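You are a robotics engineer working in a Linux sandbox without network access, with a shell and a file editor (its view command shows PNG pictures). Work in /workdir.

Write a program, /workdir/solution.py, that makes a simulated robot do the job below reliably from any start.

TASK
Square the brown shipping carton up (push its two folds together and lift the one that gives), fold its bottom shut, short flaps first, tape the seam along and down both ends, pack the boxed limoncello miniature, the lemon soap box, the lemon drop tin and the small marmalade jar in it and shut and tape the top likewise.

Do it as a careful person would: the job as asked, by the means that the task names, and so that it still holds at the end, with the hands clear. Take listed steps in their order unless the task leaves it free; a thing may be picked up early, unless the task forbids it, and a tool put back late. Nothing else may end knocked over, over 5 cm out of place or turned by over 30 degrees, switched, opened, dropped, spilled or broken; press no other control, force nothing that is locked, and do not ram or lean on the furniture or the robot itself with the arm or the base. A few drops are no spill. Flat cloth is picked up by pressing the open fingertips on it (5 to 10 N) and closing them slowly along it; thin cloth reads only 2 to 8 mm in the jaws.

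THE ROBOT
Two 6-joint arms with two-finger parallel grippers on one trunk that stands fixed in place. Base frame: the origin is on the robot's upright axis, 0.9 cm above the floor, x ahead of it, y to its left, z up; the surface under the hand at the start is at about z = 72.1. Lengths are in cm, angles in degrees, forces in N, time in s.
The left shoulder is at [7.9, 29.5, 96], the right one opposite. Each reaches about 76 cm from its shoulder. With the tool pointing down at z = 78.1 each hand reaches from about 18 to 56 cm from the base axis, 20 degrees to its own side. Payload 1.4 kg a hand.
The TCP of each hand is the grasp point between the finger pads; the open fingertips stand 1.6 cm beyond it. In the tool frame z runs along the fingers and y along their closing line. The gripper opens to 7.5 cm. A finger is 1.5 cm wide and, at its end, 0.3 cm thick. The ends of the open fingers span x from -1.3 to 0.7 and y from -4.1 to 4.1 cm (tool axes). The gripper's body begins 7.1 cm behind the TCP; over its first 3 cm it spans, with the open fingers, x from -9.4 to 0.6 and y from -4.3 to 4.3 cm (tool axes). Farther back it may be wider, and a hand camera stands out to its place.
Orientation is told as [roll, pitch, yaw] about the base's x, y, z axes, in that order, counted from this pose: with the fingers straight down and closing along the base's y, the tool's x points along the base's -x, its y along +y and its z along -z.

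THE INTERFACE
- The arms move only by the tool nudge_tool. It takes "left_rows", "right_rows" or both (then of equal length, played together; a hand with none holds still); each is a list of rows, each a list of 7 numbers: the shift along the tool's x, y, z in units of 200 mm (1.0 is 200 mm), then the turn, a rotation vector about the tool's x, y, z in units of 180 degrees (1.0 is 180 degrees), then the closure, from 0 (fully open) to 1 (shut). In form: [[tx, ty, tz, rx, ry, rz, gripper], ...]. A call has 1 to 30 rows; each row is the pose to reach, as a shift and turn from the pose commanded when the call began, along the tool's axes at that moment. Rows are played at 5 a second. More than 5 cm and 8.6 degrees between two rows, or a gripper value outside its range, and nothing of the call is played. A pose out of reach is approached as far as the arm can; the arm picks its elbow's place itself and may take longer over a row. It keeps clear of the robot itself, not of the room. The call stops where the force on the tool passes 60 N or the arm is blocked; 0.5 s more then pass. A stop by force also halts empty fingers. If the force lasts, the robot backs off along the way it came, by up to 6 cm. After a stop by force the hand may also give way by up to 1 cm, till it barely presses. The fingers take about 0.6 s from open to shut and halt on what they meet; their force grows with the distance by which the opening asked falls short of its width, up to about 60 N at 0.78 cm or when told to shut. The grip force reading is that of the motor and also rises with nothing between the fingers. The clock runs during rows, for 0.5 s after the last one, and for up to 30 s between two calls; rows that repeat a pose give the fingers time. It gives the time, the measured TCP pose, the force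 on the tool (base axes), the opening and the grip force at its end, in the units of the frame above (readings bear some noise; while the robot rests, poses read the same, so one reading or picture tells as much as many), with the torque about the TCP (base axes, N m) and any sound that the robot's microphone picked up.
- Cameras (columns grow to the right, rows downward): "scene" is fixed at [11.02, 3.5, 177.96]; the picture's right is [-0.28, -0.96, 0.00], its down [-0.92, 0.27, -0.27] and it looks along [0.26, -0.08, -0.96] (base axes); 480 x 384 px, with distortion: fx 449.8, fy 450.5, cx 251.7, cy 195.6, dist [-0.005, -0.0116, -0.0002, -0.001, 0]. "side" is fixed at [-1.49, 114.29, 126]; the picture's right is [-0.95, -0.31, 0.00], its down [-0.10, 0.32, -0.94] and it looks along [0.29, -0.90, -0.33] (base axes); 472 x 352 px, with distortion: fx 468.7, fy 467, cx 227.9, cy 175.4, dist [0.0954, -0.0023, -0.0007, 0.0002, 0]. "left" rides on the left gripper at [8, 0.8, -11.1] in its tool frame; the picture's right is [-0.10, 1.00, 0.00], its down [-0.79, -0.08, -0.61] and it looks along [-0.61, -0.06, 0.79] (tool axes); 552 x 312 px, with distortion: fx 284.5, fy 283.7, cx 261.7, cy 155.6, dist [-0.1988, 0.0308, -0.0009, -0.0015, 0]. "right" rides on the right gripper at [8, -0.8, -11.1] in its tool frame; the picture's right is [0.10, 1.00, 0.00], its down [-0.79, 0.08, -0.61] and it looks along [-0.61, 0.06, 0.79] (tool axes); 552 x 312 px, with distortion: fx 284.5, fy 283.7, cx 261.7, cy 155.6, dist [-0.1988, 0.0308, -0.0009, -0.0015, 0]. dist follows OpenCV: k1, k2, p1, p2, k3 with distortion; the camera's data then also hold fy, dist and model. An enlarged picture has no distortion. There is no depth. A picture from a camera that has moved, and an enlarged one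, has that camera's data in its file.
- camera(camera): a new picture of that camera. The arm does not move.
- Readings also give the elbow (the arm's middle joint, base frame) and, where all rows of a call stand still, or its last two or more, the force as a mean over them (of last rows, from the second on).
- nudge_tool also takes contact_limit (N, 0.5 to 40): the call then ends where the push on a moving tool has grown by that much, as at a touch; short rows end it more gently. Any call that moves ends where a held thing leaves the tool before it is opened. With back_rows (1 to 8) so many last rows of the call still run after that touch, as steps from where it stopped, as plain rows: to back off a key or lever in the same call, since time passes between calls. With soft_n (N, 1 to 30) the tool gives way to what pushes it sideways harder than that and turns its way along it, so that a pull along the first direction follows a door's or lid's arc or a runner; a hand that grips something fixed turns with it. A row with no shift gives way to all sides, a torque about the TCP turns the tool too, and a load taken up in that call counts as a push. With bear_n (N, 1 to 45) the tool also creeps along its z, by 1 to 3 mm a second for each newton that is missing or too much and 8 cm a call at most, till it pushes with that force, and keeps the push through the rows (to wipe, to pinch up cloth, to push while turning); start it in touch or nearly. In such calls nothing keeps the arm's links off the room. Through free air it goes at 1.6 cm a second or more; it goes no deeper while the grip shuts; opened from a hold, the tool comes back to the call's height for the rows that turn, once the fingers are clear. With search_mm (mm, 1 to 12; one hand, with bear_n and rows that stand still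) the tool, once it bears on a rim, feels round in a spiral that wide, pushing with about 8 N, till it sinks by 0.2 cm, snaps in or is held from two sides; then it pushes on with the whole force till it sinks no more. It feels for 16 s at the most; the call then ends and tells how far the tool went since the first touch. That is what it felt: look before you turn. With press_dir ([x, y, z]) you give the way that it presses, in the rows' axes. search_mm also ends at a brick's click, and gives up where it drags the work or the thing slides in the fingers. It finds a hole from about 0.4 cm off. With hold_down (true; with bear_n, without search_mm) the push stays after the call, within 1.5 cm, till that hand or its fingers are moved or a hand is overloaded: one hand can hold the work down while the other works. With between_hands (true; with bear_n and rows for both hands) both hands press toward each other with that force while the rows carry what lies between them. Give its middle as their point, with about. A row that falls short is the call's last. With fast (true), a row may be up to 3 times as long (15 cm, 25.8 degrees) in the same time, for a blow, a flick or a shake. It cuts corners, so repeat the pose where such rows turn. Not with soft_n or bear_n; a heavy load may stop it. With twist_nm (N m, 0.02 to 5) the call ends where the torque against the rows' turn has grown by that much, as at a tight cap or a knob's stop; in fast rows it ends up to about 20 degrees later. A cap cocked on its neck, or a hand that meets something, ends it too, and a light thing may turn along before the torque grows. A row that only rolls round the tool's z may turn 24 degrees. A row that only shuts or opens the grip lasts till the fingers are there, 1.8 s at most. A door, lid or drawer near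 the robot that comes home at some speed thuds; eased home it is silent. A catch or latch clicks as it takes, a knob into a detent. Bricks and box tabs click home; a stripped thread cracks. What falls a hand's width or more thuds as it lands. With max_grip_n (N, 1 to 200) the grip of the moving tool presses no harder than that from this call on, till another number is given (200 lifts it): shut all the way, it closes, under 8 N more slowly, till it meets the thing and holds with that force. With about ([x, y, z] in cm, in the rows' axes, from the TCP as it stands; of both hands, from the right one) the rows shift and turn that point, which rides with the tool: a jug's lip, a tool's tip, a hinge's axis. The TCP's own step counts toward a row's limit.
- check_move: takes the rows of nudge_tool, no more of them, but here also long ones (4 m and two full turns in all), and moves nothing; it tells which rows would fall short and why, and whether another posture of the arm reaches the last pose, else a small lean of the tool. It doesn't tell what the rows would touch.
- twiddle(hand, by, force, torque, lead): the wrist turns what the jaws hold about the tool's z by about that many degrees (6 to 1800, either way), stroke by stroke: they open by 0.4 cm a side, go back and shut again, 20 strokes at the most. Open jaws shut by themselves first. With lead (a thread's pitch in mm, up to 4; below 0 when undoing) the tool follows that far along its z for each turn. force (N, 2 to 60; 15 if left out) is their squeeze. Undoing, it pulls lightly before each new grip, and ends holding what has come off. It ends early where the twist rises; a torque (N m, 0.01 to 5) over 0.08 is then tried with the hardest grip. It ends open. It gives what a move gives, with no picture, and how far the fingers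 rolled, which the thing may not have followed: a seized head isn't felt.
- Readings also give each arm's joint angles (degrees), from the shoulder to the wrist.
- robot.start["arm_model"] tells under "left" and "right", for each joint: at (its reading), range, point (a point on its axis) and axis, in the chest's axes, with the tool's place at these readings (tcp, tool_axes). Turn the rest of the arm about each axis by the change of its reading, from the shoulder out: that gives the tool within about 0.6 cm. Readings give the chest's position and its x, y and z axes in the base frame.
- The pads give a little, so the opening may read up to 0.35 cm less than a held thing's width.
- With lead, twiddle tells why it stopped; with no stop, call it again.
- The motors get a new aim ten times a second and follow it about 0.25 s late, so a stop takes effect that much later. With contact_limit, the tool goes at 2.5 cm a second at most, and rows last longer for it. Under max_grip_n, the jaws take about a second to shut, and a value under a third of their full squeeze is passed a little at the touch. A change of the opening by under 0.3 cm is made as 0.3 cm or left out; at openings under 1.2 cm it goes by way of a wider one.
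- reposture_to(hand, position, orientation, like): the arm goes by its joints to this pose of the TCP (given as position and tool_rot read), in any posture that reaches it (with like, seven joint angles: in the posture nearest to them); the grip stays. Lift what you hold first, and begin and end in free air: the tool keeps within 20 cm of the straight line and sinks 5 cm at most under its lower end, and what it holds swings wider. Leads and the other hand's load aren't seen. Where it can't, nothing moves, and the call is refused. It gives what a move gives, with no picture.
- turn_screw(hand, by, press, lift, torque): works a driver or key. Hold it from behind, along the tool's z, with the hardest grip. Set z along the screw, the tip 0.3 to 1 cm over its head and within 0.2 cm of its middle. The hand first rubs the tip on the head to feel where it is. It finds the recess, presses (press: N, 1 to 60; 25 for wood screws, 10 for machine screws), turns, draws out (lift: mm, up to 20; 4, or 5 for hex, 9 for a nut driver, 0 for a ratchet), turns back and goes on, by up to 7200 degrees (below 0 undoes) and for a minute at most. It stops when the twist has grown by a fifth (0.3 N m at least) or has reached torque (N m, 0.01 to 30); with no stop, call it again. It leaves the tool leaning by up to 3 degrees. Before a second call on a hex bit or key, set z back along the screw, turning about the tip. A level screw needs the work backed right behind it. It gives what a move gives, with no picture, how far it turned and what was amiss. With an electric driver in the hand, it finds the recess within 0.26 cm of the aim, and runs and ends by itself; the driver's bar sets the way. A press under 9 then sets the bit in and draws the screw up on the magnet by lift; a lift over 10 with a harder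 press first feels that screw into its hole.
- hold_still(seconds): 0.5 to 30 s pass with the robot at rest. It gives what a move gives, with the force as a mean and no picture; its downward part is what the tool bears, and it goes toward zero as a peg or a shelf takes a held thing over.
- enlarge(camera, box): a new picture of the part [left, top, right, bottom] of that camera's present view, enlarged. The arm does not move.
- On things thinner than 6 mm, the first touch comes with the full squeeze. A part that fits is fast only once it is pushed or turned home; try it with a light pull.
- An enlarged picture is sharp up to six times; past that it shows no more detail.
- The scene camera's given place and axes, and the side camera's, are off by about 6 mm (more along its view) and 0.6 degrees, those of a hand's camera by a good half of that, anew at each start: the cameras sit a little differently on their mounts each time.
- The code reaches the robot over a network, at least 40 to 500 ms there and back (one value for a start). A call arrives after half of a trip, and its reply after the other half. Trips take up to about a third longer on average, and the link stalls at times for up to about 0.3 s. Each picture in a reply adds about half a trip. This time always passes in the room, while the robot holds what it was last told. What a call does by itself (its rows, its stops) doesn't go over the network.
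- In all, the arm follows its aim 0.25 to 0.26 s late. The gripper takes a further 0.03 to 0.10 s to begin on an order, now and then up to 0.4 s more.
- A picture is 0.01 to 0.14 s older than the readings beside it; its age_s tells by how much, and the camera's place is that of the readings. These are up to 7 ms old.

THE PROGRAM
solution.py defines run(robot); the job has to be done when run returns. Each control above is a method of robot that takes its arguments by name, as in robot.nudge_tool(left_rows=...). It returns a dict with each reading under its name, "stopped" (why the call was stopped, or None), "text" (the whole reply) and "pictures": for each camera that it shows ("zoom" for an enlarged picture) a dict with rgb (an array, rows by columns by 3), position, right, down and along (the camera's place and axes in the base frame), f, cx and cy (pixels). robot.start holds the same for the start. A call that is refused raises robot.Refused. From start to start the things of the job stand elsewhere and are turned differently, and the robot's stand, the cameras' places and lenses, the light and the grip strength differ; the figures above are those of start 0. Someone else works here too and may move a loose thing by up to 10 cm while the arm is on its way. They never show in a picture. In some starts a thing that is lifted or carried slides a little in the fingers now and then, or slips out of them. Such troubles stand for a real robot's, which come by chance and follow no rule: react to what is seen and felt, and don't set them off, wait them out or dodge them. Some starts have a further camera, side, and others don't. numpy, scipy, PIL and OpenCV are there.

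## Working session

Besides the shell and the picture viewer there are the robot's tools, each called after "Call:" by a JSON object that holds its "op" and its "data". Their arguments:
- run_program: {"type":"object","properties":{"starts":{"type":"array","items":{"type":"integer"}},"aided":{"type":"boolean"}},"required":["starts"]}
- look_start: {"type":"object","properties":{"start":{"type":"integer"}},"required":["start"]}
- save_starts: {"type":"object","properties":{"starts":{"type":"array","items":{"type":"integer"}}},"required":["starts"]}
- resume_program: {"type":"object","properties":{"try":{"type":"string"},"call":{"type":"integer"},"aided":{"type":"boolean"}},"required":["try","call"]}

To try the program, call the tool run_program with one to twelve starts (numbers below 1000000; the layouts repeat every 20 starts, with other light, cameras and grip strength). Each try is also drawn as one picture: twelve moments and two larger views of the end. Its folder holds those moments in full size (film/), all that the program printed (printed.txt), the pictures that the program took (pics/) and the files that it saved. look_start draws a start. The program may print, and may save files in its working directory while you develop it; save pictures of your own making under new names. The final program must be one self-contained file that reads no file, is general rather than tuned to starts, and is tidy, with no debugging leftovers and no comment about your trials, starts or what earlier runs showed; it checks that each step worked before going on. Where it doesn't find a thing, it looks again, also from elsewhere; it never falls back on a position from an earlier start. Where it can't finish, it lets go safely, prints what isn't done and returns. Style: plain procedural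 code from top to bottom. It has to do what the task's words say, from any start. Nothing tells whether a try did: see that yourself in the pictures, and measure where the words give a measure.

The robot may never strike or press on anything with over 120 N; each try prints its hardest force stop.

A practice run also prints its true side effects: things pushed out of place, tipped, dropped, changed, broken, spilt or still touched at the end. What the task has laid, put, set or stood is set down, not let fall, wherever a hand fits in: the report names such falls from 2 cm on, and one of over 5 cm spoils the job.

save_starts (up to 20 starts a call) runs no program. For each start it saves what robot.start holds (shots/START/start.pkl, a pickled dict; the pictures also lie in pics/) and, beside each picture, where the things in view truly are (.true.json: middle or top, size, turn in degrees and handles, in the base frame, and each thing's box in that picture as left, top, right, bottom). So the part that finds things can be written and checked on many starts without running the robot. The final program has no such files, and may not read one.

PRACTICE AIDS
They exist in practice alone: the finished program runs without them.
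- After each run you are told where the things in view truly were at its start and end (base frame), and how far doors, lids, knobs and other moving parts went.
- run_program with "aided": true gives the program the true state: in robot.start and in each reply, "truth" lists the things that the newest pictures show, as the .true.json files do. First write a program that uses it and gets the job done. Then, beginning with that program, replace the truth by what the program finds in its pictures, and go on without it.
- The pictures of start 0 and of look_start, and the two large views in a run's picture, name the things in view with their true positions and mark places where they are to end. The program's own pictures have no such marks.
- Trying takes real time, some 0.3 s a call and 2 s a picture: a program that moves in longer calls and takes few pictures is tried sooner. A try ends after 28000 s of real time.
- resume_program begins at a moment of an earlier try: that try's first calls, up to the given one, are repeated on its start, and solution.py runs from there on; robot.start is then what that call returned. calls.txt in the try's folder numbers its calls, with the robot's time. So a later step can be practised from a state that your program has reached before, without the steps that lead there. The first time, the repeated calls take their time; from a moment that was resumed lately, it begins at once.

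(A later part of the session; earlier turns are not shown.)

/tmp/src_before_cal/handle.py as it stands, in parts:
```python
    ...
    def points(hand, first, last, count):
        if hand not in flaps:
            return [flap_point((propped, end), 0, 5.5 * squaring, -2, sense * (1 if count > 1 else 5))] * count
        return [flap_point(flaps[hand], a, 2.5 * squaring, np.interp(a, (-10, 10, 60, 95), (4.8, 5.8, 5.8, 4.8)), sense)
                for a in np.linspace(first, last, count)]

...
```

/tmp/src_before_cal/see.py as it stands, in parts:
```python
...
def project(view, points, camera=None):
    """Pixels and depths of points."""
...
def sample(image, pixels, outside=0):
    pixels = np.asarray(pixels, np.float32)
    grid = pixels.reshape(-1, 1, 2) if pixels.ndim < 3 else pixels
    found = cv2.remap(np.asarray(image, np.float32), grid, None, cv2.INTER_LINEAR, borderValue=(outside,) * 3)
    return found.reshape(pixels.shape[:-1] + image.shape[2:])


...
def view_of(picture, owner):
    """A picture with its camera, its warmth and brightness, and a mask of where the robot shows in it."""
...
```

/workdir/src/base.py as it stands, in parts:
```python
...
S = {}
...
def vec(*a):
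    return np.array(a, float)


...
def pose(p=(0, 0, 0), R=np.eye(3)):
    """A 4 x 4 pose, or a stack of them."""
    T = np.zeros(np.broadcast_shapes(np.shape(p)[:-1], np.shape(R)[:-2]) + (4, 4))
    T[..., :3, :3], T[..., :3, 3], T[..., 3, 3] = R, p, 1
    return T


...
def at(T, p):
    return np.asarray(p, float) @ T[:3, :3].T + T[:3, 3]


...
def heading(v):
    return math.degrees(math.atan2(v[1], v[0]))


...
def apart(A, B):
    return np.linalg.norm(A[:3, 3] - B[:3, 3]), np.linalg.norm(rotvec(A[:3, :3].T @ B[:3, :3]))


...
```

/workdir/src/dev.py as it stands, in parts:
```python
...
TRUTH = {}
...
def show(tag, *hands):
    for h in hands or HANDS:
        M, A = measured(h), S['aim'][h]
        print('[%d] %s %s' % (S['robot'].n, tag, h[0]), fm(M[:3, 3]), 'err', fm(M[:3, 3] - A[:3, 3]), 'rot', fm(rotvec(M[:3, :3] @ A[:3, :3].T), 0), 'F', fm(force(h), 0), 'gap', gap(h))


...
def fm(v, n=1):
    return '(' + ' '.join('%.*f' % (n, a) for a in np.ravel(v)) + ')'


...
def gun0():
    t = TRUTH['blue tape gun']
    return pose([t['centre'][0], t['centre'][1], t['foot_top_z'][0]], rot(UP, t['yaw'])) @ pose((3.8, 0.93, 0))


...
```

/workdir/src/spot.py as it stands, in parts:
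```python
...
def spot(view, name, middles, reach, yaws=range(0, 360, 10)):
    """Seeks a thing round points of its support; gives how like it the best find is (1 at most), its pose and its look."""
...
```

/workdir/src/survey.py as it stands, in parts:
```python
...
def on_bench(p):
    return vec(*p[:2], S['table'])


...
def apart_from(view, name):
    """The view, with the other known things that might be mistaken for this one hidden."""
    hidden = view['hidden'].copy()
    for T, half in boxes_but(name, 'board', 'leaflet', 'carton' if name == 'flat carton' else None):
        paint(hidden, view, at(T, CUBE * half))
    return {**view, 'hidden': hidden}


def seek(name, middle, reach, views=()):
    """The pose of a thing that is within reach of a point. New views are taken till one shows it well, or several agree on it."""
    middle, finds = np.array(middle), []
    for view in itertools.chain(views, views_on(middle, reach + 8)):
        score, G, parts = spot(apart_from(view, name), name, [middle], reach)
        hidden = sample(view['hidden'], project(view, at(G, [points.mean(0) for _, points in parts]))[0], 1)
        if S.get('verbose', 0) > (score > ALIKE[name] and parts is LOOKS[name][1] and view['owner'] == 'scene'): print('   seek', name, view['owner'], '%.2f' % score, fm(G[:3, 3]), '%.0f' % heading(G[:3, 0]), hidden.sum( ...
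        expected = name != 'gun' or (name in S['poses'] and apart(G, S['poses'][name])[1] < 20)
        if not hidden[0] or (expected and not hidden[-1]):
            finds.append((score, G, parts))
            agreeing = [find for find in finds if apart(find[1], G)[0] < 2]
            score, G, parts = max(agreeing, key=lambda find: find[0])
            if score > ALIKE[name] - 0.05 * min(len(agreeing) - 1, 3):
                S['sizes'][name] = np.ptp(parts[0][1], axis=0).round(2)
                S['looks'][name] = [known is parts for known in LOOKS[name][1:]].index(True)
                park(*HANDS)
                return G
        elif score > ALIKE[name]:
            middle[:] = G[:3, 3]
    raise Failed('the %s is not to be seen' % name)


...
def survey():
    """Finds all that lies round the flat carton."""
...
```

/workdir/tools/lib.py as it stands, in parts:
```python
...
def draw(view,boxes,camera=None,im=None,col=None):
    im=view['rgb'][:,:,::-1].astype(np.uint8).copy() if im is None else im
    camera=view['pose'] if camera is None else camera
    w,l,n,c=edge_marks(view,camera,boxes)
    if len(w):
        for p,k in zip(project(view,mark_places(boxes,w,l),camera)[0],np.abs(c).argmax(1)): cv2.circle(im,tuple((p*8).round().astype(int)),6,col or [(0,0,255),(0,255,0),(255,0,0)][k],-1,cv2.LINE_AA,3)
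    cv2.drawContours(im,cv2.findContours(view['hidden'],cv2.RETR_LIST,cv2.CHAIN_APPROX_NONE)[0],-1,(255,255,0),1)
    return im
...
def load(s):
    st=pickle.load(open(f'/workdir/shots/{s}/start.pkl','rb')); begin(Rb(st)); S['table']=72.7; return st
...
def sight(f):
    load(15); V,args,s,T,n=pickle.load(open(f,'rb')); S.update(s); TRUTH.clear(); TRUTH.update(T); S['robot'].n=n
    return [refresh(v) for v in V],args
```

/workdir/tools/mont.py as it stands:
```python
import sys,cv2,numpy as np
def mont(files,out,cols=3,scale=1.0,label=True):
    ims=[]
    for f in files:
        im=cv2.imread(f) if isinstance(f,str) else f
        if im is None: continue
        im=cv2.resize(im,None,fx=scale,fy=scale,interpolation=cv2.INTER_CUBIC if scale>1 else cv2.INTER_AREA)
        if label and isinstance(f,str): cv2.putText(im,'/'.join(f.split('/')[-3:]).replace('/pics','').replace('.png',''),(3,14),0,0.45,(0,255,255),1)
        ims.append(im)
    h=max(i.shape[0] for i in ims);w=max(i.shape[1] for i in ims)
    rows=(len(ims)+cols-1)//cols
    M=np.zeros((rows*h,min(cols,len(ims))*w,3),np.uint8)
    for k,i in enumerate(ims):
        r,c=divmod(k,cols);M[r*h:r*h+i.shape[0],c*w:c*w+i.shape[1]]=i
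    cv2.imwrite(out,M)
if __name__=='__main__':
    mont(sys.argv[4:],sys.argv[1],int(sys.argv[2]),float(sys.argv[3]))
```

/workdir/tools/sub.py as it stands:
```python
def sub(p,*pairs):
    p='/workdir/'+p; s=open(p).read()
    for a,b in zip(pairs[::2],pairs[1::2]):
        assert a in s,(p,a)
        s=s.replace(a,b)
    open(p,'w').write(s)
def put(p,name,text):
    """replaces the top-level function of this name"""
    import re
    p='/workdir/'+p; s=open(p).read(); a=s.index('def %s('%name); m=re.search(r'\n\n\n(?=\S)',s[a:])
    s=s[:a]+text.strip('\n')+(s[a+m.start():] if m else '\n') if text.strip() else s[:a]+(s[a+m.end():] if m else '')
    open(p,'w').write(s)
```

```bash
cd /workdir && cat tools/lib.py; cat src/dev.py
```

```text
import sys,os
sys.path.insert(0,'/workdir/tools')
from mont import mont
for _p in os.environ.get('PARTS','base plan see spot find survey square handle tape close pack dev').split(): exec(compile(open(f'/workdir/src/{_p}.py').read(),_p,'exec'))
def draw(view,boxes,camera=None,im=None,col=None):
    im=view['rgb'][:,:,::-1].astype(np.uint8).copy() if im is None else im
    camera=view['pose'] if camera is None else camera
    w,l,n,c=edge_marks(view,camera,boxes)
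    if len(w):
        for p,k in zip(project(view,mark_places(boxes,w,l),camera)[0],np.abs(c).argmax(1)): cv2.circle(im,tuple((p*8).round().astype(int)),6,col or [(0,0,255),(0,255,0),(255,0,0)][k],-1,cv2.LINE_AA,3)
    cv2.drawContours(im,cv2.findContours(view['hidden'],cv2.RETR_LIST,cv2.CHAIN_APPROX_NONE)[0],-1,(255,255,0),1)
    return im
class Rb:
    def __init__(s,st): s.start=st
def load(s):
    st=pickle.load(open(f'/workdir/shots/{s}/start.pkl','rb')); begin(Rb(st)); S['table']=72.7; return st
def ck(f,s=15):
    load(s); c=pickle.load(open('/workdir/runs/'+f,'rb')); S.update(c[0]); TRUTH.clear(); TRUTH.update(c[1])
def refresh(v):
    v['rgb']=v['rgb'].astype(np.float32); soft=np.log(cv2.GaussianBlur(v['rgb'],(0,0),0.6)+8)
    v['warmth'],v['light']=soft[...,0]-soft[...,2],soft[...,:2].mean(-1)
    if v['owner']=='scene': paint(v['hidden'], v, at(PLATE[0], CUBE * (PLATE[1] + 0.5)))
    return v
def survey_of(s):
    load(s); V,T,K,z=pickle.load(open(f'/workdir/runs/0{68 if s<12 else 69}_start{s}/survey.pkl','rb'))
    for v in V.values(): refresh(v)
    L=pickle.load(open('/workdir/tools/lay.pkl','rb'))[s]
    return V,{**L['T'],**T},L
def mapim(a):
    a=np.asarray(a)
    if a.dtype==bool: a=a*255
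    a=np.clip(a,0,255).astype(np.uint8)
    a=np.dstack([a]*3) if a.ndim==2 else a[:,:,::-1]
    return a[::-1,::-1].copy()
def mp(p): return (int(MAP.shape[1]-1-(p[1]-MAP[0,0,1])/MAP_CELL),int(MAP.shape[0]-1-(p[0]-MAP[0,0,0])/MAP_CELL))
import glob
def sight(f):
    load(15); V,args,s,T,n=pickle.load(open(f,'rb')); S.update(s); TRUTH.clear(); TRUTH.update(T); S['robot'].n=n
    return [refresh(v) for v in V],args
# ---------------------------------------------------------------- development aids
import pickle, time, os
np.set_printoptions(precision=2, suppress=True, linewidth=200)
TRUTH = {}


class Spy:
    def __init__(self, robot):
        self.r = robot; self.start = robot.start; self.Refused = robot.Refused; self.n = 0; self.log = []; self.hardest = ''
        self.keep(robot.start)
    def keep(self, reply):
        for t in reply.get('truth') or []:
            TRUTH[t['name'].replace('brown shipping ', '')] = dict(t, call=self.n)
    def __getattr__(self, name):
        def call(**k):
            self.n += 1
            reply = getattr(self.r, name)(**k)
            self.keep(reply)
            if 'left_position' in reply and 'aim' in S:
                self.log.append((self.n, {k: v for k, v in reply.items() if k not in ('pictures', 'text')}, dict(S['aim'])))
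                if len(self.log) % 5 == 0 or 'out of reach' in reply['text']: pickle.dump(self.log, open('log.pkl', 'wb'))
            if name == 'check_move' and (falls_short(reply) or not S.get('checked')): S['checked'] = 1; print('   check', reply['text'][:300].replace('\n', ' | '))
            if name in ('nudge_tool', 'hold_still', 'reposture_to'):
                extra = [l for l in reply['text'].split('\n') if not l.startswith(('stops so far', 'clock', 'left_', 'right_', 'chest', 'left joints', 'right joints', 'heard: rip')) and not (l.startswith('hardest') and l == self.hardest)]
                self.hardest = next((l for l in reply['text'].split('\n') if l.startswith('hardest')), self.hardest)
                if extra: print('   [%d]' % self.n, ' | '.join(extra))
            return reply
        return call


def force(hand):
    return np.array(S['reading'][hand + '_force'], float)


def show(tag, *hands):
    for h in hands or HANDS:
        M, A = measured(h), S['aim'][h]
        print('[%d] %s %s' % (S['robot'].n, tag, h[0]), fm(M[:3, 3]), 'err', fm(M[:3, 3] - A[:3, 3]), 'rot', fm(rotvec(M[:3, :3] @ A[:3, :3].T), 0), 'F', fm(force(h), 0), 'gap', gap(h))


def raw_project(c, P):
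    d = np.asarray(P, float) - c['position']
    z = d @ c['along']
    return vec(c['cx'] + c['f'] * (d @ c['right']) / z, c['cy'] + c['f'] * (d @ c['down']) / z), z


def peek(cam, centre, radius):
    c = S['cams'][cam]
    (u, v), z = raw_project(c, centre)
    h, w = c['shape']
    a = min(c['f'] * radius / z, w / 2); b = a * h / w
    u = np.clip(u, a, w - a); v = np.clip(v, b, h - b)
    return S['robot'].enlarge(camera=cam, box=[int(u - a), int(v - b), int(u + a), int(v + b)])['pictures']['zoom']


def tstate(tag='', gun=False):
    n = S['robot'].n
    out = []
    for k, t in TRUTH.items():
        if t['call'] != n: continue
        if k == 'carton' or (gun and k == 'blue tape gun'): out.append('%s %s yaw %g tilt %s' % (k, fm(t['centre']), t.get('yaw'), t.get('tilt')))
        elif 'now' in t and abs(t['now']) > 1.0 and k not in ('carton back wall',): out.append('%s=%g' % (''.join(w[0] if i else w[:2] for i, w in enumerate(k.split()[1:3])), t['now']))
    print('[%d] %s truth:' % (n, tag), '; '.join(out))


def checkpoint(name):
    note(S['robot'].hold_still(seconds=0.5))
    pickle.dump(({k: v for k, v in S.items() if k not in ('robot', 'whole')}, TRUTH, S['robot'].n), open('ck_%s.pkl' % name, 'wb'))
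    print('CHECKPOINT', name, 'call', S['robot'].n, 'clock', S['reading']['clock'])


def dev_begin(robot, state=None):
    spy = Spy(robot)
    if state and robot.start['clock'] > 0:
        import base64, zlib
        s, t, n = min((pickle.loads(zlib.decompress(base64.b64decode(x))) for x in state), key=lambda c: abs(c[0]['reading']['clock'] - robot.start['clock']))
        S.clear(); S.update(s); TRUTH.update(t); spy.n = n; S['robot'] = spy; S.setdefault('taped', None); S.setdefault('shifts', dict.fromkeys(HANDS, np.zeros(3))); S.setdefault('slippery', False); S.setdefault('leeway', 1.6); S.setdefault('looks', {})
        note(robot.start)
    else:
        begin(spy)
        S['cams'] = {k: dict({a: b for a, b in p.items() if a != 'rgb'}, shape=p['rgb'].shape[:2]) for k, p in robot.start['pictures'].items()}
    S['verbose'] = 1; S['legs'] = SEE_LEGS
    return spy


def carton0():
    t = TRUTH['carton']
    return pose([t['centre'][0], t['centre'][1], t['foot_top_z'][0]], rot(UP, t['yaw']))


def tip(p, R, off=(0, 0, 1.6)):
    return pose(np.asarray(p, float) - R @ np.asarray(off, float), R)


def chk(hand, Ts):
    r = [solve_arm(hand, T) for T in (Ts if isinstance(Ts, list) else [Ts])]
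    k = int(np.argmin([a[1] for a in r]))
    if r[k][1] < 3: print('!! reach', hand, k, r[k][0], round(r[k][1], 1))
    return Ts


def fm(v, n=1):
    return '(' + ' '.join('%.*f' % (n, a) for a in np.ravel(v)) + ')'


def lean(d, t):
    return unit(d) * math.sin(math.radians(t)) - UP * math.cos(math.radians(t))





def gun0():
    t = TRUTH['blue tape gun']
    return pose([t['centre'][0], t['centre'][1], t['foot_top_z'][0]], rot(UP, t['yaw'])) @ pose((3.8, 0.93, 0))


def true_carton(tag=None):
    """(K, angle, folds) from the newest truth."""
    if not TRUTH: return
    n = max(t['call'] for k, t in TRUTH.items() if k.startswith('carton ') and 'now' in t)
    seen = {k: t for k, t in TRUTH.items() if t['call'] == n and k.startswith('carton') and 'centre' in t and 'leaflet' not in k}
    folds = {tuple(k.split()[1:3]): t['now'] for k, t in TRUTH.items() if k.endswith('flap')}
    key = lambda k: 'front' if k == 'carton' else k.split()[1] if k.endswith('wall') else tuple(k.split()[1:3])
    def res(x):
        P = panels(pose(x[:3], from_rotvec(x[3:6])), x[6], folds); r = []
        for k, t in seen.items():
            r += list(P[key(k)][0][:3, 3] - t['centre'])
            if k.endswith('flap'): r += list(8 * (P[key(k)][0][:3, 0] * ENDS[key(k)[1]] - t['axis']))
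            if k.endswith('wall'): r += [x[6] - (180 - t['now'] if 'back' in k else t['now'])]
        return np.array(r)
    c = np.mean([t['centre'] for t in seen.values()], 0); best = None
    for R in Rotation.create_group('O'):
        s = optimize.least_squares(res, np.r_[c, np.degrees(R.as_rotvec()), 60], max_nfev=40)
        if best is None or s.cost < best.cost: best = s
        if best.cost < 0.3: break
    x = best.x; K = pose(x[:3], from_rotvec(x[3:6]))
    if 'carton' not in S: S['things']['carton'] = list(panels(K, x[6], folds).values())
    if tag is not None:
        print('[%d] %s carton' % (S['robot'].n, tag), fm(x[:3]), 'e az %.0f z %.2f' % (heading(K[:3, 0]), K[2, 0]), 'fz %.2f nz %.2f' % (K[2, 1], K[2, 2]), 'ang %.1f' % x[6], 'cost %.2f' % best.cost if best.cost > .3 else '',
              ' '.join('%s%s=%.0f' % (key(k)[0][0], key(k)[1][0], t['now']) for k, t in seen.items() if k.endswith('flap') and abs(t['now']) > 1))
    return K, x[6], folds


def shot(centre=None, radius=24, cam='side'):
    if centre is None: centre = np.mean([b[0][:3, 3] for b in S['things']['carton']], 0)
    if TRUTH and S.get('verbose', 0) > 1: peek(cam if cam in S['cams'] else 'scene', centre, radius)


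def true_things():
    S['table'] = TRUTH['carton']['foot_top_z'][0] if 'carton' in TRUTH else TRUTH['carton left wall']['centre'][2] - 0.8
    for k, t in TRUTH.items():
        if 'size' in t and 'centre' in t and k != 'carton': S['things'][k] = [(pose(t['centre'], rot(UP, t['yaw'])), np.array(t['size']) / 2)]
    S['verbose'] = True


def dbg(tag, hand, spot=TIP, C=np.eye(4), end='\n'):
    print(tag, hand[0], fm(at(inv(C) @ measured(hand), spot), 2 if tag else 1) + fm(force(hand), 0), end=end)


def dbg_choice(hand, path, settings):
    if S.get('verbose', 0) > 2:
        room, free = clearance(hand, path, **settings)
        print('   choose', hand[0], 'free %.1f@%d room %.0f' % (free.min(), free.argmin(), room.min()), 'z', fm(path[-1, :3, 2], 2), 'q', fm(solve_arm(hand, path[-1])[0], 0))


def fl():
    return ' '.join('%s%s=%.0f' % (k.split()[1][0], k.split()[2][0], t['now']) for k, t in sorted(TRUTH.items()) if k.endswith('flap') and abs(t['now']) > 2 and t['call'] >= S['robot'].n - 1)


def inspect(hand, target, normal, far=(18, 30)):
    q = np.random.default_rng(0).uniform((-60, -30, 25, -80, 10, -110), (85, 90, 160, 80, 170, 110), (400000, 6))
    T = tool_pose(hand, q)
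    sight = target - T[:, :3, 3] - T[:, :3, :3] @ vec(8, 0, -11.1)
    d = np.linalg.norm(sight, axis=1)
    good = ((T[:, :3, :3] @ unit((-0.42, 0, 0.9)) * sight).sum(1) > 0.985 * d) & (d > far[0]) & (d < far[1])
    T, m = T[good], -(sight @ normal / d)[good]
    m[clearance(hand, T)[1] < 3.5] = -9
    travel(hand, T[np.argmax(m)], 7.5); cv2.imwrite('leg_%04d.png' % S['robot'].n, look(hand)['rgb'][:, :, ::-1])


def limit(hand, T, opening, boxes):
    _, m, r = arm_balls(hand, T, opening, S["held"][hand])
    d = {k: box_distance(m, b) - r for k, b in boxes.items()}
    return ' '.join('%s:%d=%.1f' % (k if isinstance(k, str) else k[0] + k[1][0].upper(), d[k].argmin() - PALM, d[k].min()) for k in sorted(d, key=lambda k: d[k].min())[:3])


TRUE_NAME = {'limoncello': 'boxed limoncello miniature', 'soap box': 'lemon soap box', 'tin': 'lemon drop tin', 'jar': 'small marmalade jar'}


def true_good(name, say=False):
    if not TRUTH: return
    t = TRUTH[TRUE_NAME[name]]
    G = pose(vec(*t['centre'][:2], t['foot_top_z'][0]) + S.get('bias', 0), rot(UP, t['yaw']))
    if say: print('   true', name, fm(G[:3, 3]), 'in carton', fm(at(inv(S['carton']), G[:3, 3])), 'tilt', t['tilt'], 'age', S['robot'].n - t['call'])
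    return G


def slim(view):
    return {k: (v.astype(np.uint8) if k == 'rgb' else v) for k, v in view.items() if k not in ('warmth', 'light')}


def keep_sight(views, *args):
    pickle.dump(([slim(v) for v in views], args, {k: v for k, v in S.items() if k not in ('robot', 'whole', 'reading')}, TRUTH, S['robot'].n), open('sight_%04d.pkl' % S['robot'].n, 'wb'))


def keep_close(view, name, before, score, G):
    pickle.dump((slim(view), name, before, TRUTH, S['table']), open('close_%04d.pkl' % S['robot'].n, 'wb'))
    print('   close', name, '%.2f' % score, fm(G[:2, 3] - before[:2, 3]), '%.0f' % apart(G, before)[1])


def dbg_sight(flaps, share, wide):
    import sys
    line = '[%d] %s: %s a%.0f %s sh%.2f%s' % (S['robot'].n, S.pop('did', sys._getframe(2).f_code.co_name), fm(carton_place(), 0), S['angle'], fm([S['folds'][f] for f in flaps], 0) if flaps else '', share, ' WIDE%d' % wide * int(wide > 0))
    if TRUTH:
        K, angle, folds = true_carton(); S.setdefault('bias', S['carton'][:3, 3] - K[:3, 3]); d, a = apart(shifted(K, S['bias']), S['carton'])
        line += ' | a%.0f %s' % (angle, ' '.join('%s%s=%.0f' % (f[0][0], f[1][0], v) for f, v in sorted(folds.items()) if f in flaps or abs(v - S['folds'].get(f, 0)) > 3)) + (' OFF %.1f %.0f' % (d, a)) * int(d > 1 or a > 3)
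    print(line)


def whence(e):
    import traceback
    return '   FAILED [%d] ' % S['robot'].n + ' < '.join('%s:%d' % (f.name, f.lineno) for f in traceback.extract_tb(e.__traceback__)[:0:-1])


def look_at_legs(end):
    if not S.get('legs'): return
    for hand, s in (('left', -1), ('right', 1)):
        try:
            inspect(hand, seam_point(end, s * 11, -3), s * S['carton'][:3, 0], (15, 30)); park(hand)
        except Failed: pass
```

```bash
cd /workdir && cat tools/mont.py; grep -n -E '^ *(49[0-9]|50[0-9]|51[0-5])\b' runs/116_start142/calls.txt | cut -c1-140; ls runs/116_start142/pics | grep png | awk -F_ '$1>500 && $1<560' | tr '\n' ' ';  echo; ls runs/116_start147/pics | grep png | awk -F_ '$1>380 && $1<440' | tr '\n' ' '
```

```text
import sys,cv2,numpy as np
def mont(files,out,cols=3,scale=1.0,label=True):
    ims=[]
    for f in files:
        im=cv2.imread(f) if isinstance(f,str) else f
        if im is None: continue
        im=cv2.resize(im,None,fx=scale,fy=scale,interpolation=cv2.INTER_CUBIC if scale>1 else cv2.INTER_AREA)
        if label and isinstance(f,str): cv2.putText(im,'/'.join(f.split('/')[-3:]).replace('/pics','').replace('.png',''),(3,14),0,0.45,(0,255,255),1)
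        ims.append(im)
    h=max(i.shape[0] for i in ims);w=max(i.shape[1] for i in ims)
    rows=(len(ims)+cols-1)//cols
    M=np.zeros((rows*h,min(cols,len(ims))*w,3),np.uint8)
    for k,i in enumerate(ims):
        r,c=divmod(k,cols);M[r*h:r*h+i.shape[0],c*w:c*w+i.shape[1]]=i
    cv2.imwrite(out,M)
if __name__=='__main__':
    mont(sys.argv[4:],sys.argv[1],int(sys.argv[2]),float(sys.argv[3]))
490:490 1276.3 s enlarge
491:491 1278.6 s hold_still
492:492 1278.9 s enlarge
493:493 1285.9 s nudge_tool
494:494 1286.1 s camera
495:495 1290.9 s nudge_tool
496:496 1295.6 s nudge_tool
497:497 1296.7 s nudge_tool
498:498 1297.8 s nudge_tool
499:499 1298.8 s nudge_tool
500:500 1299.7 s nudge_tool
501:501 1300.7 s nudge_tool
502:502 1301.6 s nudge_tool
503:503 1302.7 s nudge_tool
504:504 1303.7 s nudge_tool
505:505 1305.2 s nudge_tool
506:506 1306.7 s nudge_tool
507:507 1308.0 s nudge_tool
508:508 1312.5 s nudge_tool
509:509 1312.8 s enlarge
510:510 1319.0 s nudge_tool
511:511 1319.2 s camera
512:512 1322.9 s nudge_tool
513:513 1326.6 s nudge_tool
514:514 1326.8 s enlarge
515:515 1333.0 s nudge_tool
531_zoom.png 533_zoom.png 535_right.png 551_zoom.png 553_right.png 556_zoom.png 
406_zoom.png 408_zoom.png 411_right.png 414_right.png 430_zoom.png 432_right.png 435_zoom.png 
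```

```bash
cd /workdir && python3 tools/mont.py /tmp/m.png 3 1 runs/116_start142/pics/{533_zoom,551_zoom,553_right}.png runs/116_start147/pics/{408_zoom,430_zoom,432_right}.png
```

```text
(no output)
```

View /tmp/m.png

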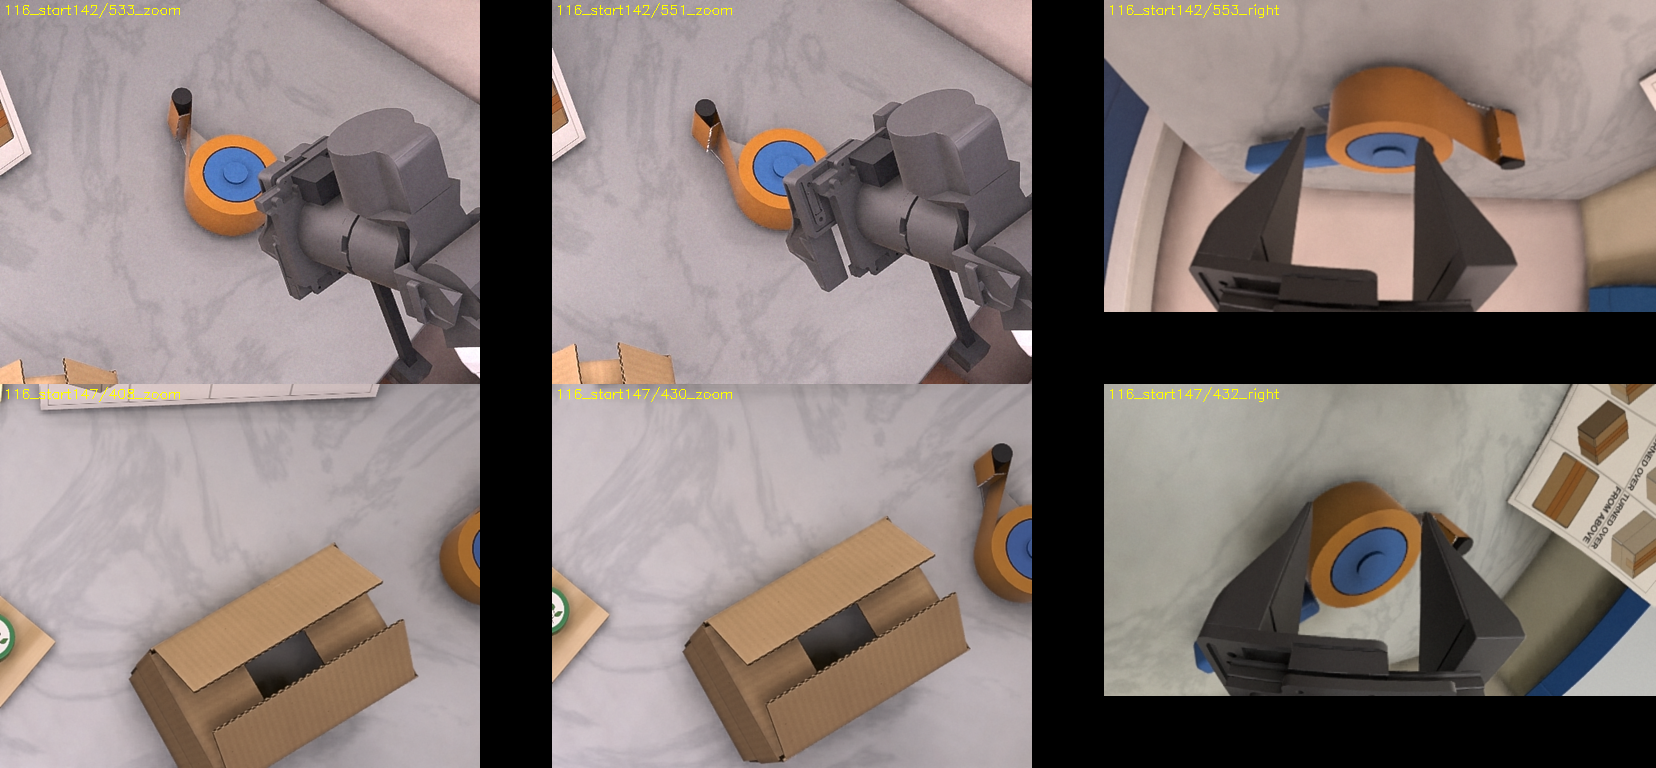

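```bash
cd /workdir && sed -n 1,95p src/see.py; grep -n -A4 "'gun': (0.5" runs/110_start128/solution.py | cut -c1-260; cat tools/gun9.py | head -40
```

```text
# ---------------------------------------------------------------- pictures

def project(view, points, camera=None):
    """Pixels and depths of points."""
    p = at(inv(view['pose'] if camera is None else camera), points)
    depth = np.maximum(p[..., 2], 0.5)
    x, y = np.clip(p[..., 0] / depth, -2.5, 2.5), np.clip(p[..., 1] / depth, -2.5, 2.5)
    k1, k2, p1, p2, k3 = view['dist']
    r = x * x + y * y
    gain = 1 + np.polyval([k3, k2, k1, 0], np.minimum(r, 2.5))
    bent = np.stack([x * gain + 2 * p1 * x * y + p2 * (r + 2 * x * x), y * gain + p1 * (r + 2 * y * y) + 2 * p2 * x * y], -1)
    return bent * view['focal'] + view['centre'], p[..., 2]


def sample(image, pixels, outside=0):
    pixels = np.asarray(pixels, np.float32)
    grid = pixels.reshape(-1, 1, 2) if pixels.ndim < 3 else pixels
    found = cv2.remap(np.asarray(image, np.float32), grid, None, cv2.INTER_LINEAR, borderValue=(outside,) * 3)
    return found.reshape(pixels.shape[:-1] + image.shape[2:])


CUBE = np.array([(x, y, z) for x in (-1, 1) for y in (-1, 1) for z in (-1, 1)], float)
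STAR = np.vstack([np.eye(3), -np.eye(3), CUBE / math.sqrt(3)])
ROBOT_PARTS = (range(0, PALM, 2), range(1, PALM, 2), range(PALM, PALM + 12), range(PALM + 12, PALM + 15), [PALM + 15],
               range(-13, -9), range(-10, -3), range(-4, 0), [-1, PALM + 10])


def paint(mask, view, points):
    """Marks the outline of these points in a mask."""
    pixels, depth = project(view, points)
    if (depth > 2.5).sum() > 2:
        cv2.fillConvexPoly(mask, cv2.convexHull(pixels[depth > 2.5].round().astype(np.int32)), 1)
    return mask


def camera_pose(view):
    carrier = corrected(view['owner'], view['read']) if view['owner'] in HANDS else np.eye(4)
    return carrier @ view['given'] @ S['mounts'][view['owner']]


def view_of(picture, owner):
    """A picture with its camera, its warmth and brightness, and a mask of where the robot shows in it."""
    rgb = np.asarray(picture['rgb'], np.float32)
    view = {'pose': pose(picture['position'], axes(picture['along'], picture['right'])), 'rgb': rgb,
            'focal': vec(picture['f'], picture.get('fy') or picture['f']), 'centre': vec(picture['cx'], picture['cy']),
            'dist': vec(*picture['dist']) if picture.get('dist') is not None else np.zeros(5)}
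    view['owner'] = owner
    if owner in HANDS:
        view['read'] = read_pose(owner)
    view['given'] = inv(view.get('read', np.eye(4))) @ view['pose']
    view['pose'] = camera_pose(view)
    soft = np.log(cv2.GaussianBlur(rgb, (0, 0), 0.6) + 8)
    view['warmth'], view['light'] = soft[..., 0] - soft[..., 2], soft[..., :2].mean(-1)
    view['hidden'] = np.zeros(rgb.shape[:2], np.uint8)
    if owner == 'scene':
        paint(view['hidden'], view, at(PLATE[0], CUBE * (PLATE[1] + 0.5)))
    for hand in HANDS:
        _, middles, radii = arm_balls(hand, measured(hand), gap(hand))
        for part in ROBOT_PARTS[:3] if hand == owner else ROBOT_PARTS:
            grown = radii[part] + (0.45 if hand == owner else 1.0)
            paint(view['hidden'], view, (middles[part, None] + STAR * grown[:, None, None]).reshape(-1, 3))
    return view


def look(camera='scene', middle=None, radius=26.0):
    """A new view; of the scene camera, enlarged round a point if one is given."""
    if middle is None:
        return view_of(S['robot'].camera(camera=camera)['pictures'][camera], camera)
    whole = S['whole'] = S.get('whole') or look()
    pixel, depth = project(whole, middle)
    size = vec(*whole['rgb'].shape[1::-1])
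    half = size * min(0.5, whole['focal'][0] * radius / depth / size.min())
    pixel = np.clip(pixel, half, size - half)
    box = [int(v) for v in np.r_[pixel - half, pixel + half]]
    return view_of(S['robot'].enlarge(camera='scene', box=box)['pictures']['zoom'], 'scene')


MAP_CELL = 0.5
MAP = np.stack(np.meshgrid(np.arange(-5, 105, MAP_CELL), np.arange(-105, 65, MAP_CELL), 0.0, indexing='ij'), -1)[:, :, 0]


def from_above(view, image, height, outside=0):
    """An image of the view laid on the map, as if all that it shows lay at this height."""
    return sample(image, project(view, MAP + UP * height)[0], outside)


def sum_over(image, kernel):
    return cv2.filter2D(np.asarray(image, np.float32), -1, kernel, borderType=cv2.BORDER_CONSTANT)


# ---------------------------------------------------------------- fitting boxes to pictures

def cast(eye, targets, boxes):
    """For rays from the eye through the targets: the share of the way to the first hit, and the box and face axis hit."""
    share, which, face = np.full(len(targets), np.inf), np.full(len(targets), -1), np.zeros(len(targets), int)
823:    'gun': (0.5, [prism((45, 80, 135), SQUARE, -12.3, -2.75, 13, 2.6, 1.6, 4.2), prism((120, 88, 62), ROUND, 9.2, -3.5, 1.8, 2.2, 1, 5),
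824-                  prism((150, 92, 42), ROUND, 0, 0, 10.9, 10.9, 0.7, 5.5), prism((195, 120, 55), ROUND, 0, 0, 10.9, 10.9, 5.5),
825-                  prism((52, 90, 145), ROUND, 0, 0, 7.6, 7.6, 5.5), prism((45, 45, 48), ROUND, 10.6, -6.15, 2.4, 2.4, 1, 5.5)]),
826-    'flat carton': (1, [prism(CARD, SQUARE, 0, 0, LENGTH + WIDTH, HEIGHT + 2 * FLAP, 1), *lemon(1.4, -0.6, 1, 2.9),
827-                        prism((135, 112, 118), SQUARE, 10.2, 0.8, 12, 1.8, 1)]
exec(open('/workdir/tools/lib.py').read())
import json
def test(v,mid,tag):
    o=[]
    keep=LOOKS['gun']
    for k in range(4):
        LOOKS['gun']=(keep[0],keep[k+1]); sc,G,_=spot(v,'gun',[on_bench(mid)],25); o.append('%.2f %s %4.0f'%(sc,fm(G[:2,3]),heading(G[:3,0])))
    LOOKS['gun']=keep
    print(tag,' | '.join(o))
def pic(f):
    j=json.load(open(f+'.json')); j['rgb']=cv2.imread(f+'.png')[:,:,::-1]; return view_of(j,'scene')
d='/workdir/runs/110_start128'
sight(d+'/sight_1006.pkl'); S['reading']=[r for n,r,a in pickle.load(open(d+'/log.pkl','rb')) if n==1005][0]
for f in '996 1063 1077 1096 1115 1134'.split(): test(apart_from(pic(f'{d}/pics/{f}_zoom'),'gun'),(44,-52),f)
for r in ('112','113','114'):
  for f in sorted(glob.glob(f'/workdir/runs/{r}_start128/gun_*'))[::2]:
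    ck('110_start128/ck_1.pkl'); st,F,V,z=pickle.load(open(f,'rb'))
    for v in V: test(apart_from(refresh(v),'gun'),F[:3,3],'%s %d %s %s'%(r,st,v['owner'],fm(F[:2,3])))
```

```bash
cd /workdir && grep -n -A45 "^def viewpoints" src/find.py | cut -c1-200; grep -n -A22 "^def park" src/find.py | cut -c1-200; cat runs/116_start142/pics/551_zoom.json
```

```text
26:def viewpoints(hand, target, count):
27-    """Clear hand poses, as unlike each other as may be, from which the hand's camera sees a point."""
28-    q = np.random.default_rng(0).uniform((-40, -30, 35, -75, 30, -105), (85, 80, 150, 78, 150, 105), (250000, 6))
29-    T = tool_pose(hand, q)
30-    sight = target - T[:, :3, 3] - T[:, :3, :3] @ vec(8, 0, -11.1)
31-    far = np.linalg.norm(sight, axis=1)
32-    good = ((T[:, :3, :3] @ unit((-0.5, 0, 0.87)) * sight).sum(1) > 0.99 * far) & (far > 25) & (far < 36) & (-sight[:, 2] > 0.6 * far)
33-    q, T = q[good], T[good]
34-    q = q[(clearance(hand, T, FULL_GAP)[1] > 5) & (np.abs(solve_arm(hand, T)[0] - q).max(1) < 1)]
35-    if len(q) < count:
36-        return tool_pose(hand, q)
37-    picks = [np.argmin(q[:, 5])]
38-    while len(picks) < count:
39-        picks.append(np.argmax(np.linalg.norm((q[:, None] - q[picks]) / q.std(0), axis=2).min(1)))
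40-    return tool_pose(hand, q[sorted(picks, key=lambda i: q[i, 5])])
41-
42-
43-def look_from(hand, T):
44-    travel(hand, T, FULL_GAP)
45-    note(S['robot'].hold_still(seconds=0.5))
46-    return look(hand)
47-
48-
49-def small_move(v):
50-    return pose(v[:3], from_rotvec(v[3:6]))
51-
52-
53-def note_errors(hand, errors):
54-    """Joint offsets, shift and camera mount of an arm. At its home posture, the offsets turn the hand but leave it in place."""
55-    S['offsets'][hand], S['mounts'][hand] = errors[:6], small_move(errors[9:])
56-    S['shifts'][hand] = errors[6:9] + (tool_pose(hand, HOME_POSTURE) - tool_pose(hand, HOME_POSTURE + errors[:6]))[:3, 3]
57-
58-
59-def adjust(K, views, reaches):
60-    """Finds joint offsets, camera mounts and bench height from views of the flat carton; gives the carton's pose."""
61-    boxes, fixes = list(panels(K, FLAT_ANGLE).values()), []
62-    for view in views:
63-        view['pose'] = camera_pose(view)
64-        x, share, information = fit_edges(lambda v: (boxes, [view['pose'] @ small_move(v)]), np.zeros(6), (1.5, 1.5, 1.5, 4, 4, 4),
65-                                          [view], reaches)
66-        if share > 0.5:
67-            fixes.append((view, inv(view['pose'] @ small_move(x)) @ K, np.linalg.cholesky(information).T))
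68-    if any(sum(view['owner'] == hand for view, _, _ in fixes) < 3 for hand in HANDS):
69-        raise Failed('the hand cameras do not show the carton well')
70-    own = {hand: [view for view in views if view['owner'] == hand] for hand in HANDS}
71-    tips = [(own[hand][0], *pair) for hand in HANDS for pair in fingertip_pixels(own[hand])]
95:def park(*hands):
96-    """Takes the hands out of the view, giving all things a wide berth. A hand that a stop has put off its aim is set right there."""
97-    for hand in hands:
98-        T = tool_pose(hand, vec(-25, -25, 85, 70, 90, 0))
99-        if apart(T, S['aim'][hand])[0] > 3:
100-            if clearance(hand, S['aim'][hand])[1] < 5:
101-                move(speed=22, **{hand: way_out(hand, 6)})
102-            travel(hand, T, margin=6)
103-            if (apart(T, measured(hand)) > vec(1.1, 4)).any():
104-                print('   bearings', hand, fm(apart(T, measured(hand))))  #dev
105-                take_bearings(hand)
106-
107-
108-def calibrate():
109-    """Looks at the flat carton from many postures, to learn where the hands and cameras truly are."""
110-    for _ in range(3):
111-        K, views = S['carton'], []
112-        for hand in HANDS:
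113-            views += [look_from(hand, T) for T in viewpoints(hand, K[:3, 3], 9)]
114-            park(hand)
115-        views.append(see_flat_carton(on_bench(K[:3, 3]), 15))
116-        if np.linalg.norm(apart(K, S['carton']) / vec(0.4, 1.5)) < 1:
117-            break
{"position": [21.3, 18.25, 215.98], "right": [-0.8923, -0.4513, 0.0], "down": [-0.4225, 0.8352, -0.352], "along": [0.1589, -0.3141, -0.936], "f": 1375.8, "cx": 33.0, "cy": 442.0, "age_s": 0.084}
```

```bash
cd /workdir && cat > tools/gun10.py <<'E'
"""all views in which the program sought the gun: best match, handle colour"""
exec(open('/workdir/tools/lib.py').read())
import json
def pics_by_call(d):
    calls=[int(l.split()[0]) for l in open(d+'/calls.txt') if l.split()[-1] in('enlarge','camera')]
    fs=sorted((f for f in glob.glob(d+'/pics/*.png') if not os.path.basename(f).startswith('000')),key=lambda f:int(os.path.basename(f).split('_')[0]))
    return dict(zip(calls,[f[:-4] for f in fs])),len(calls),len(fs)
def pic(f):
    j=json.load(open(f+'.json')); j['rgb']=cv2.imread(f+'.png')[:,:,::-1]; o=f.split('_')[-1]; return view_of(j,'scene' if o=='zoom' else o)
def state_at(d,n,log):
    sight(min(glob.glob(d+'/sight_*'),key=lambda f:abs(int(f[-8:-4])-n))); S['reading']=[r for k,r,a in log if k<=n][-1]
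if __name__=='__main__':
    d='/workdir/runs/'+sys.argv[1]; P,a,b=pics_by_call(d); log=pickle.load(open(d+'/log.pkl','rb')); print(a,b); ims=[]
    for n in map(int,sys.argv[2:]):
        state_at(d,n,log); v=apart_from(pic(P[n]),'gun'); sc,G,parts=spot(v,'gun',[on_bench(S['poses']['gun'][:3,3])],15)
        px=project(v,at(G,[p.mean(0) for _,p in parts]))[0]
        print(n,P[n][-9:],'%.2f'%sc,fm(G[:2,3]),'%.0f'%heading(G[:3,0]),sample(v['hidden'],px,1),sample(v['warmth'],px)[0],np.median(v['warmth']))
        im=draw(v,[(pose((0,0,0)),vec(1,1,1))])
        for p in px: cv2.circle(im,tuple(p.astype(int)),4,(0,0,255),1)
        ims.append(im)
    mont(ims,'/tmp/m%s.png'%sys.argv[1][-3:],3)
E
grep -E 'enlarge|camera' runs/116_start147/calls.txt | awk '$1>355 && $1<405' | tr '\n' ';'; python3 tools/gun10.py 116_start147 368 389 394;  python3 tools/gun10.py 116_start142 492 509 514; python3 tools/mont.py /tmp/m.png 1 1 /tmp/m147.png /tmp/m142.png
```

```text
366 856.8 s enlarge;368 859.7 s enlarge;371 868.9 s camera;374 880.8 s camera;389 908.2 s enlarge;391 915.1 s camera;394 923.4 s enlarge;403 948.3 s enlarge;98 98
368 /408_zoom 0.52 (63.5 -36.6) -99 [0. 1. 1. 1. 1. 1.] 0.040803913 0.040875673
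389 /430_zoom 0.63 (60.2 -34.9) -71 [1. 1. 0. 1. 1. 1.] 0.46425492 0.04045272
394 /435_zoom 0.62 (60.2 -34.9) -72 [1. 1. 0. 1. 1. 1.] 0.4458723 0.040609837
114 114
492 /533_zoom 0.72 (37.9 -71.7) -5 [1. 0. 1. 0. 0. 0.] 0.06642895 0.04844904
509 /551_zoom 0.64 (37.9 -70.4) -93 [0. 1. 1. 1. 1. 1.] 0.049086485 0.04874897
514 /556_zoom 0.64 (37.9 -70.2) -94 [0. 1. 1. 1. 1. 1.] 0.04513238 0.048934937
```

View /tmp/m.png

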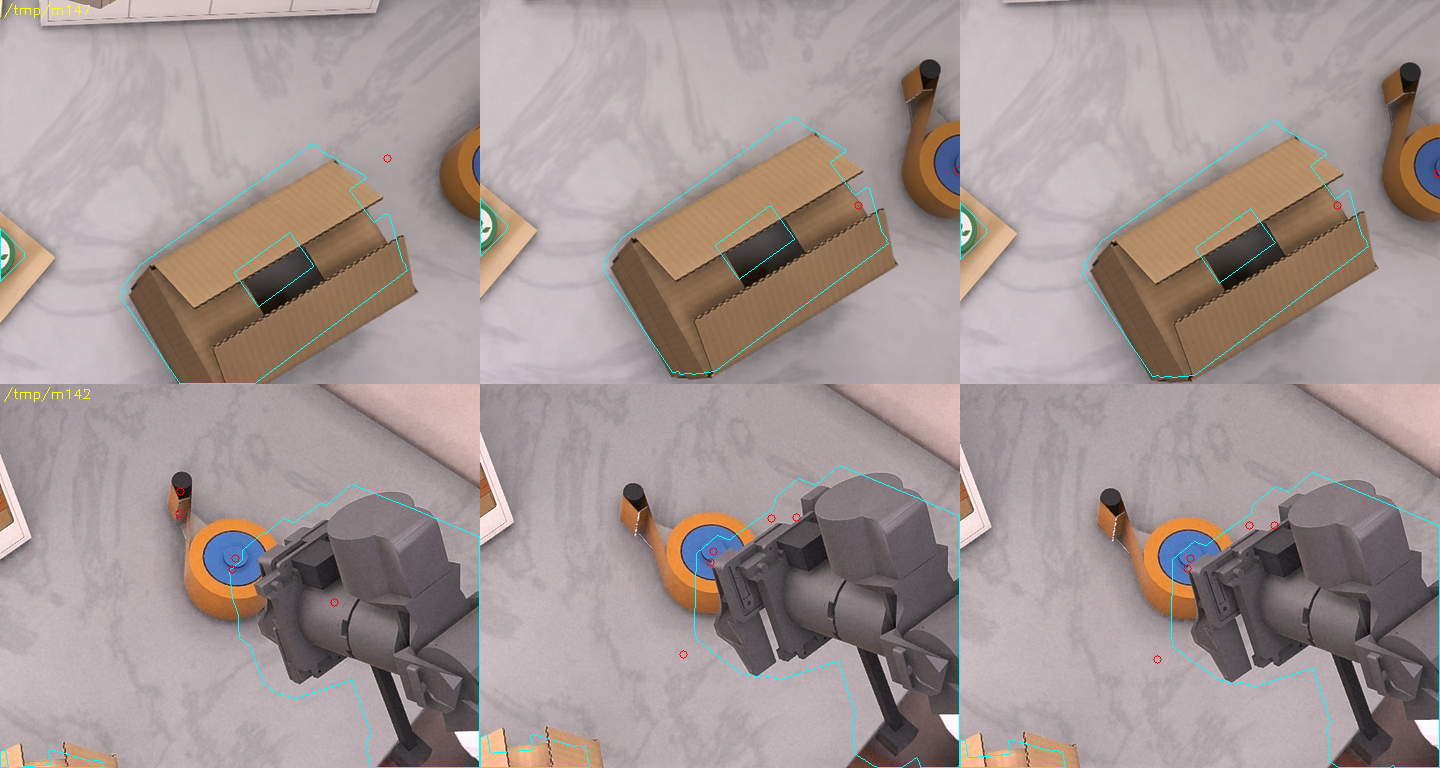

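```bash
cd /workdir && cat > /tmp/e.py <<'E'
exec(open('tools/sub.py').read())
sub('src/survey.py','''        hidden = sample(view['hidden'], project(view, at(G, [points.mean(0) for _, points in parts]))[0], 1)
''','',
", hidden.sum(), len(parts))  #dev", ", in_sight(view, name, G, parts), len(parts))  #dev",
'''        expected = name != 'gun' or (name in S['poses'] and apart(G, S['poses'][name])[1] < 20)
        if not hidden[0] or (expected and not hidden[-1]):
''','''        if in_sight(view, name, G, parts):
''',
'''def seek(name,''','''def in_sight(view, name, G, parts):
    """Whether the view shows the body or the top of a find. The gun's roll is round, so its blue handle has to show."""
    pixels = project(view, at(G, [parts[k][1].mean(0) for k in (0, -1)]))[0]
    seen = sample(view['hidden'], pixels, 1) == 0
    return seen[0] and sample(view['warmth'], pixels)[0] < -0.3 if name == 'gun' else seen.any()


def seek(name,''')
E
python3 /tmp/e.py; cat > tools/gun11.py <<'E'
"""every scene/hand view in which the true gun is near the middle: match, truth, handle colour"""
__name__='x'; exec(open('/workdir/tools/gun10.py').read())
for d in sorted(glob.glob('/workdir/runs/%s_start*'%sys.argv[1])):
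    P,a,b=pics_by_call(d); log=pickle.load(open(d+'/log.pkl','rb')); o=[]
    for f in sorted(glob.glob(d+'/close_*')):
        v,name,before,T,z=pickle.load(open(f,'rb'))
        if name!='gun': continue
        n=int(f[-8:-4]); m=max(k for k in P if k<n)
        state_at(d,m,log); S.pop('lost at',0); TRUTH.update(T); v=pic(P[m]); sc,G,parts=spot(v,'gun',[on_bench(before[:3,3])],6)
        px=project(v,at(G,[p.mean(0) for _,p in parts]))[0]
        o.append('%s%.2f/%.0f/%s'%(v['owner'][0],sc,apart(G,gun0())[1],'H' if sample(v['hidden'],px,1)[0] else '%.2f'%sample(v['warmth'],px)[0]))
        if len(o)>4: break
    print(d[-3:],*o,flush=True)
E
python3 tools/gun11.py 116 > /tmp/a.txt & python3 tools/gun11.py 110 > /tmp/b.txt; wait; cat /tmp/a.txt /tmp/b.txt
```

```text
142 s0.72/0/H s0.64/108/0.05 s0.63/105/0.05 s0.64/108/0.05 s0.62/105/0.05
143 s0.84/2/-0.88 s0.81/2/-0.86 s0.81/2/-0.92 s0.81/1/-0.86
147 r0.75/166/H s0.64/52/H r0.73/1/-0.69 s0.58/113/0.03 s0.58/114/0.04
148 s0.82/0/-0.79 s0.82/1/-0.87 s0.82/1/-0.86 s0.82/2/-0.87
149 s0.82/2/-0.72 s0.82/1/-0.58
152 s0.82/1/-1.02 s0.82/1/-1.01
153 s0.56/90/-0.01 r0.77/0/-0.35 r0.77/1/-0.39
154 s0.74/0/H r0.80/1/-0.77 r0.84/0/-0.91 r0.79/1/H r0.79/0/H
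155 s0.85/1/-0.84 s0.82/0/-0.88
156 s0.79/0/-0.71 s0.79/0/-0.66 s0.79/1/-0.69 s0.79/1/-0.72
157 s0.83/1/-0.63 s0.81/1/-0.69 s0.82/0/-0.66 s0.81/1/-0.67 s0.82/0/-0.69
159 s0.82/1/-0.83 s0.82/1/-0.83 s0.79/2/-0.85 s0.82/1/-0.84 s0.82/0/-0.88
120 s0.83/0/-0.70 s0.83/1/-0.72
121 s0.81/1/-0.86 s0.80/2/-0.82 s0.81/1/-0.85 s0.81/2/-0.83 s0.79/1/-0.86
122
124 s0.79/1/-0.84 s0.79/1/-0.75 s0.79/1/-0.73 s0.79/1/-0.76
125 s0.83/2/-0.77 s0.82/1/-0.76 s0.82/1/-0.78 s0.82/1/-0.78
126 s0.84/0/-0.76 s0.78/4/H s0.80/2/H
128 s0.80/1/-0.76 s0.79/0/-0.56 s0.79/1/-0.58
130 s0.82/0/-0.82 s0.82/0/-0.81 s0.80/0/H s0.81/0/H
131 s0.83/2/-0.99 s0.82/1/-1.04 s0.82/1/-1.04 s0.82/1/-1.01
135 s0.82/2/-0.71 s0.80/2/-0.74 s0.80/1/-0.69 s0.80/1/-0.74 s0.80/1/-0.70
137 s0.84/1/-0.70 s0.82/1/-0.77
138 s0.80/1/-0.80 s0.80/1/-0.80
```

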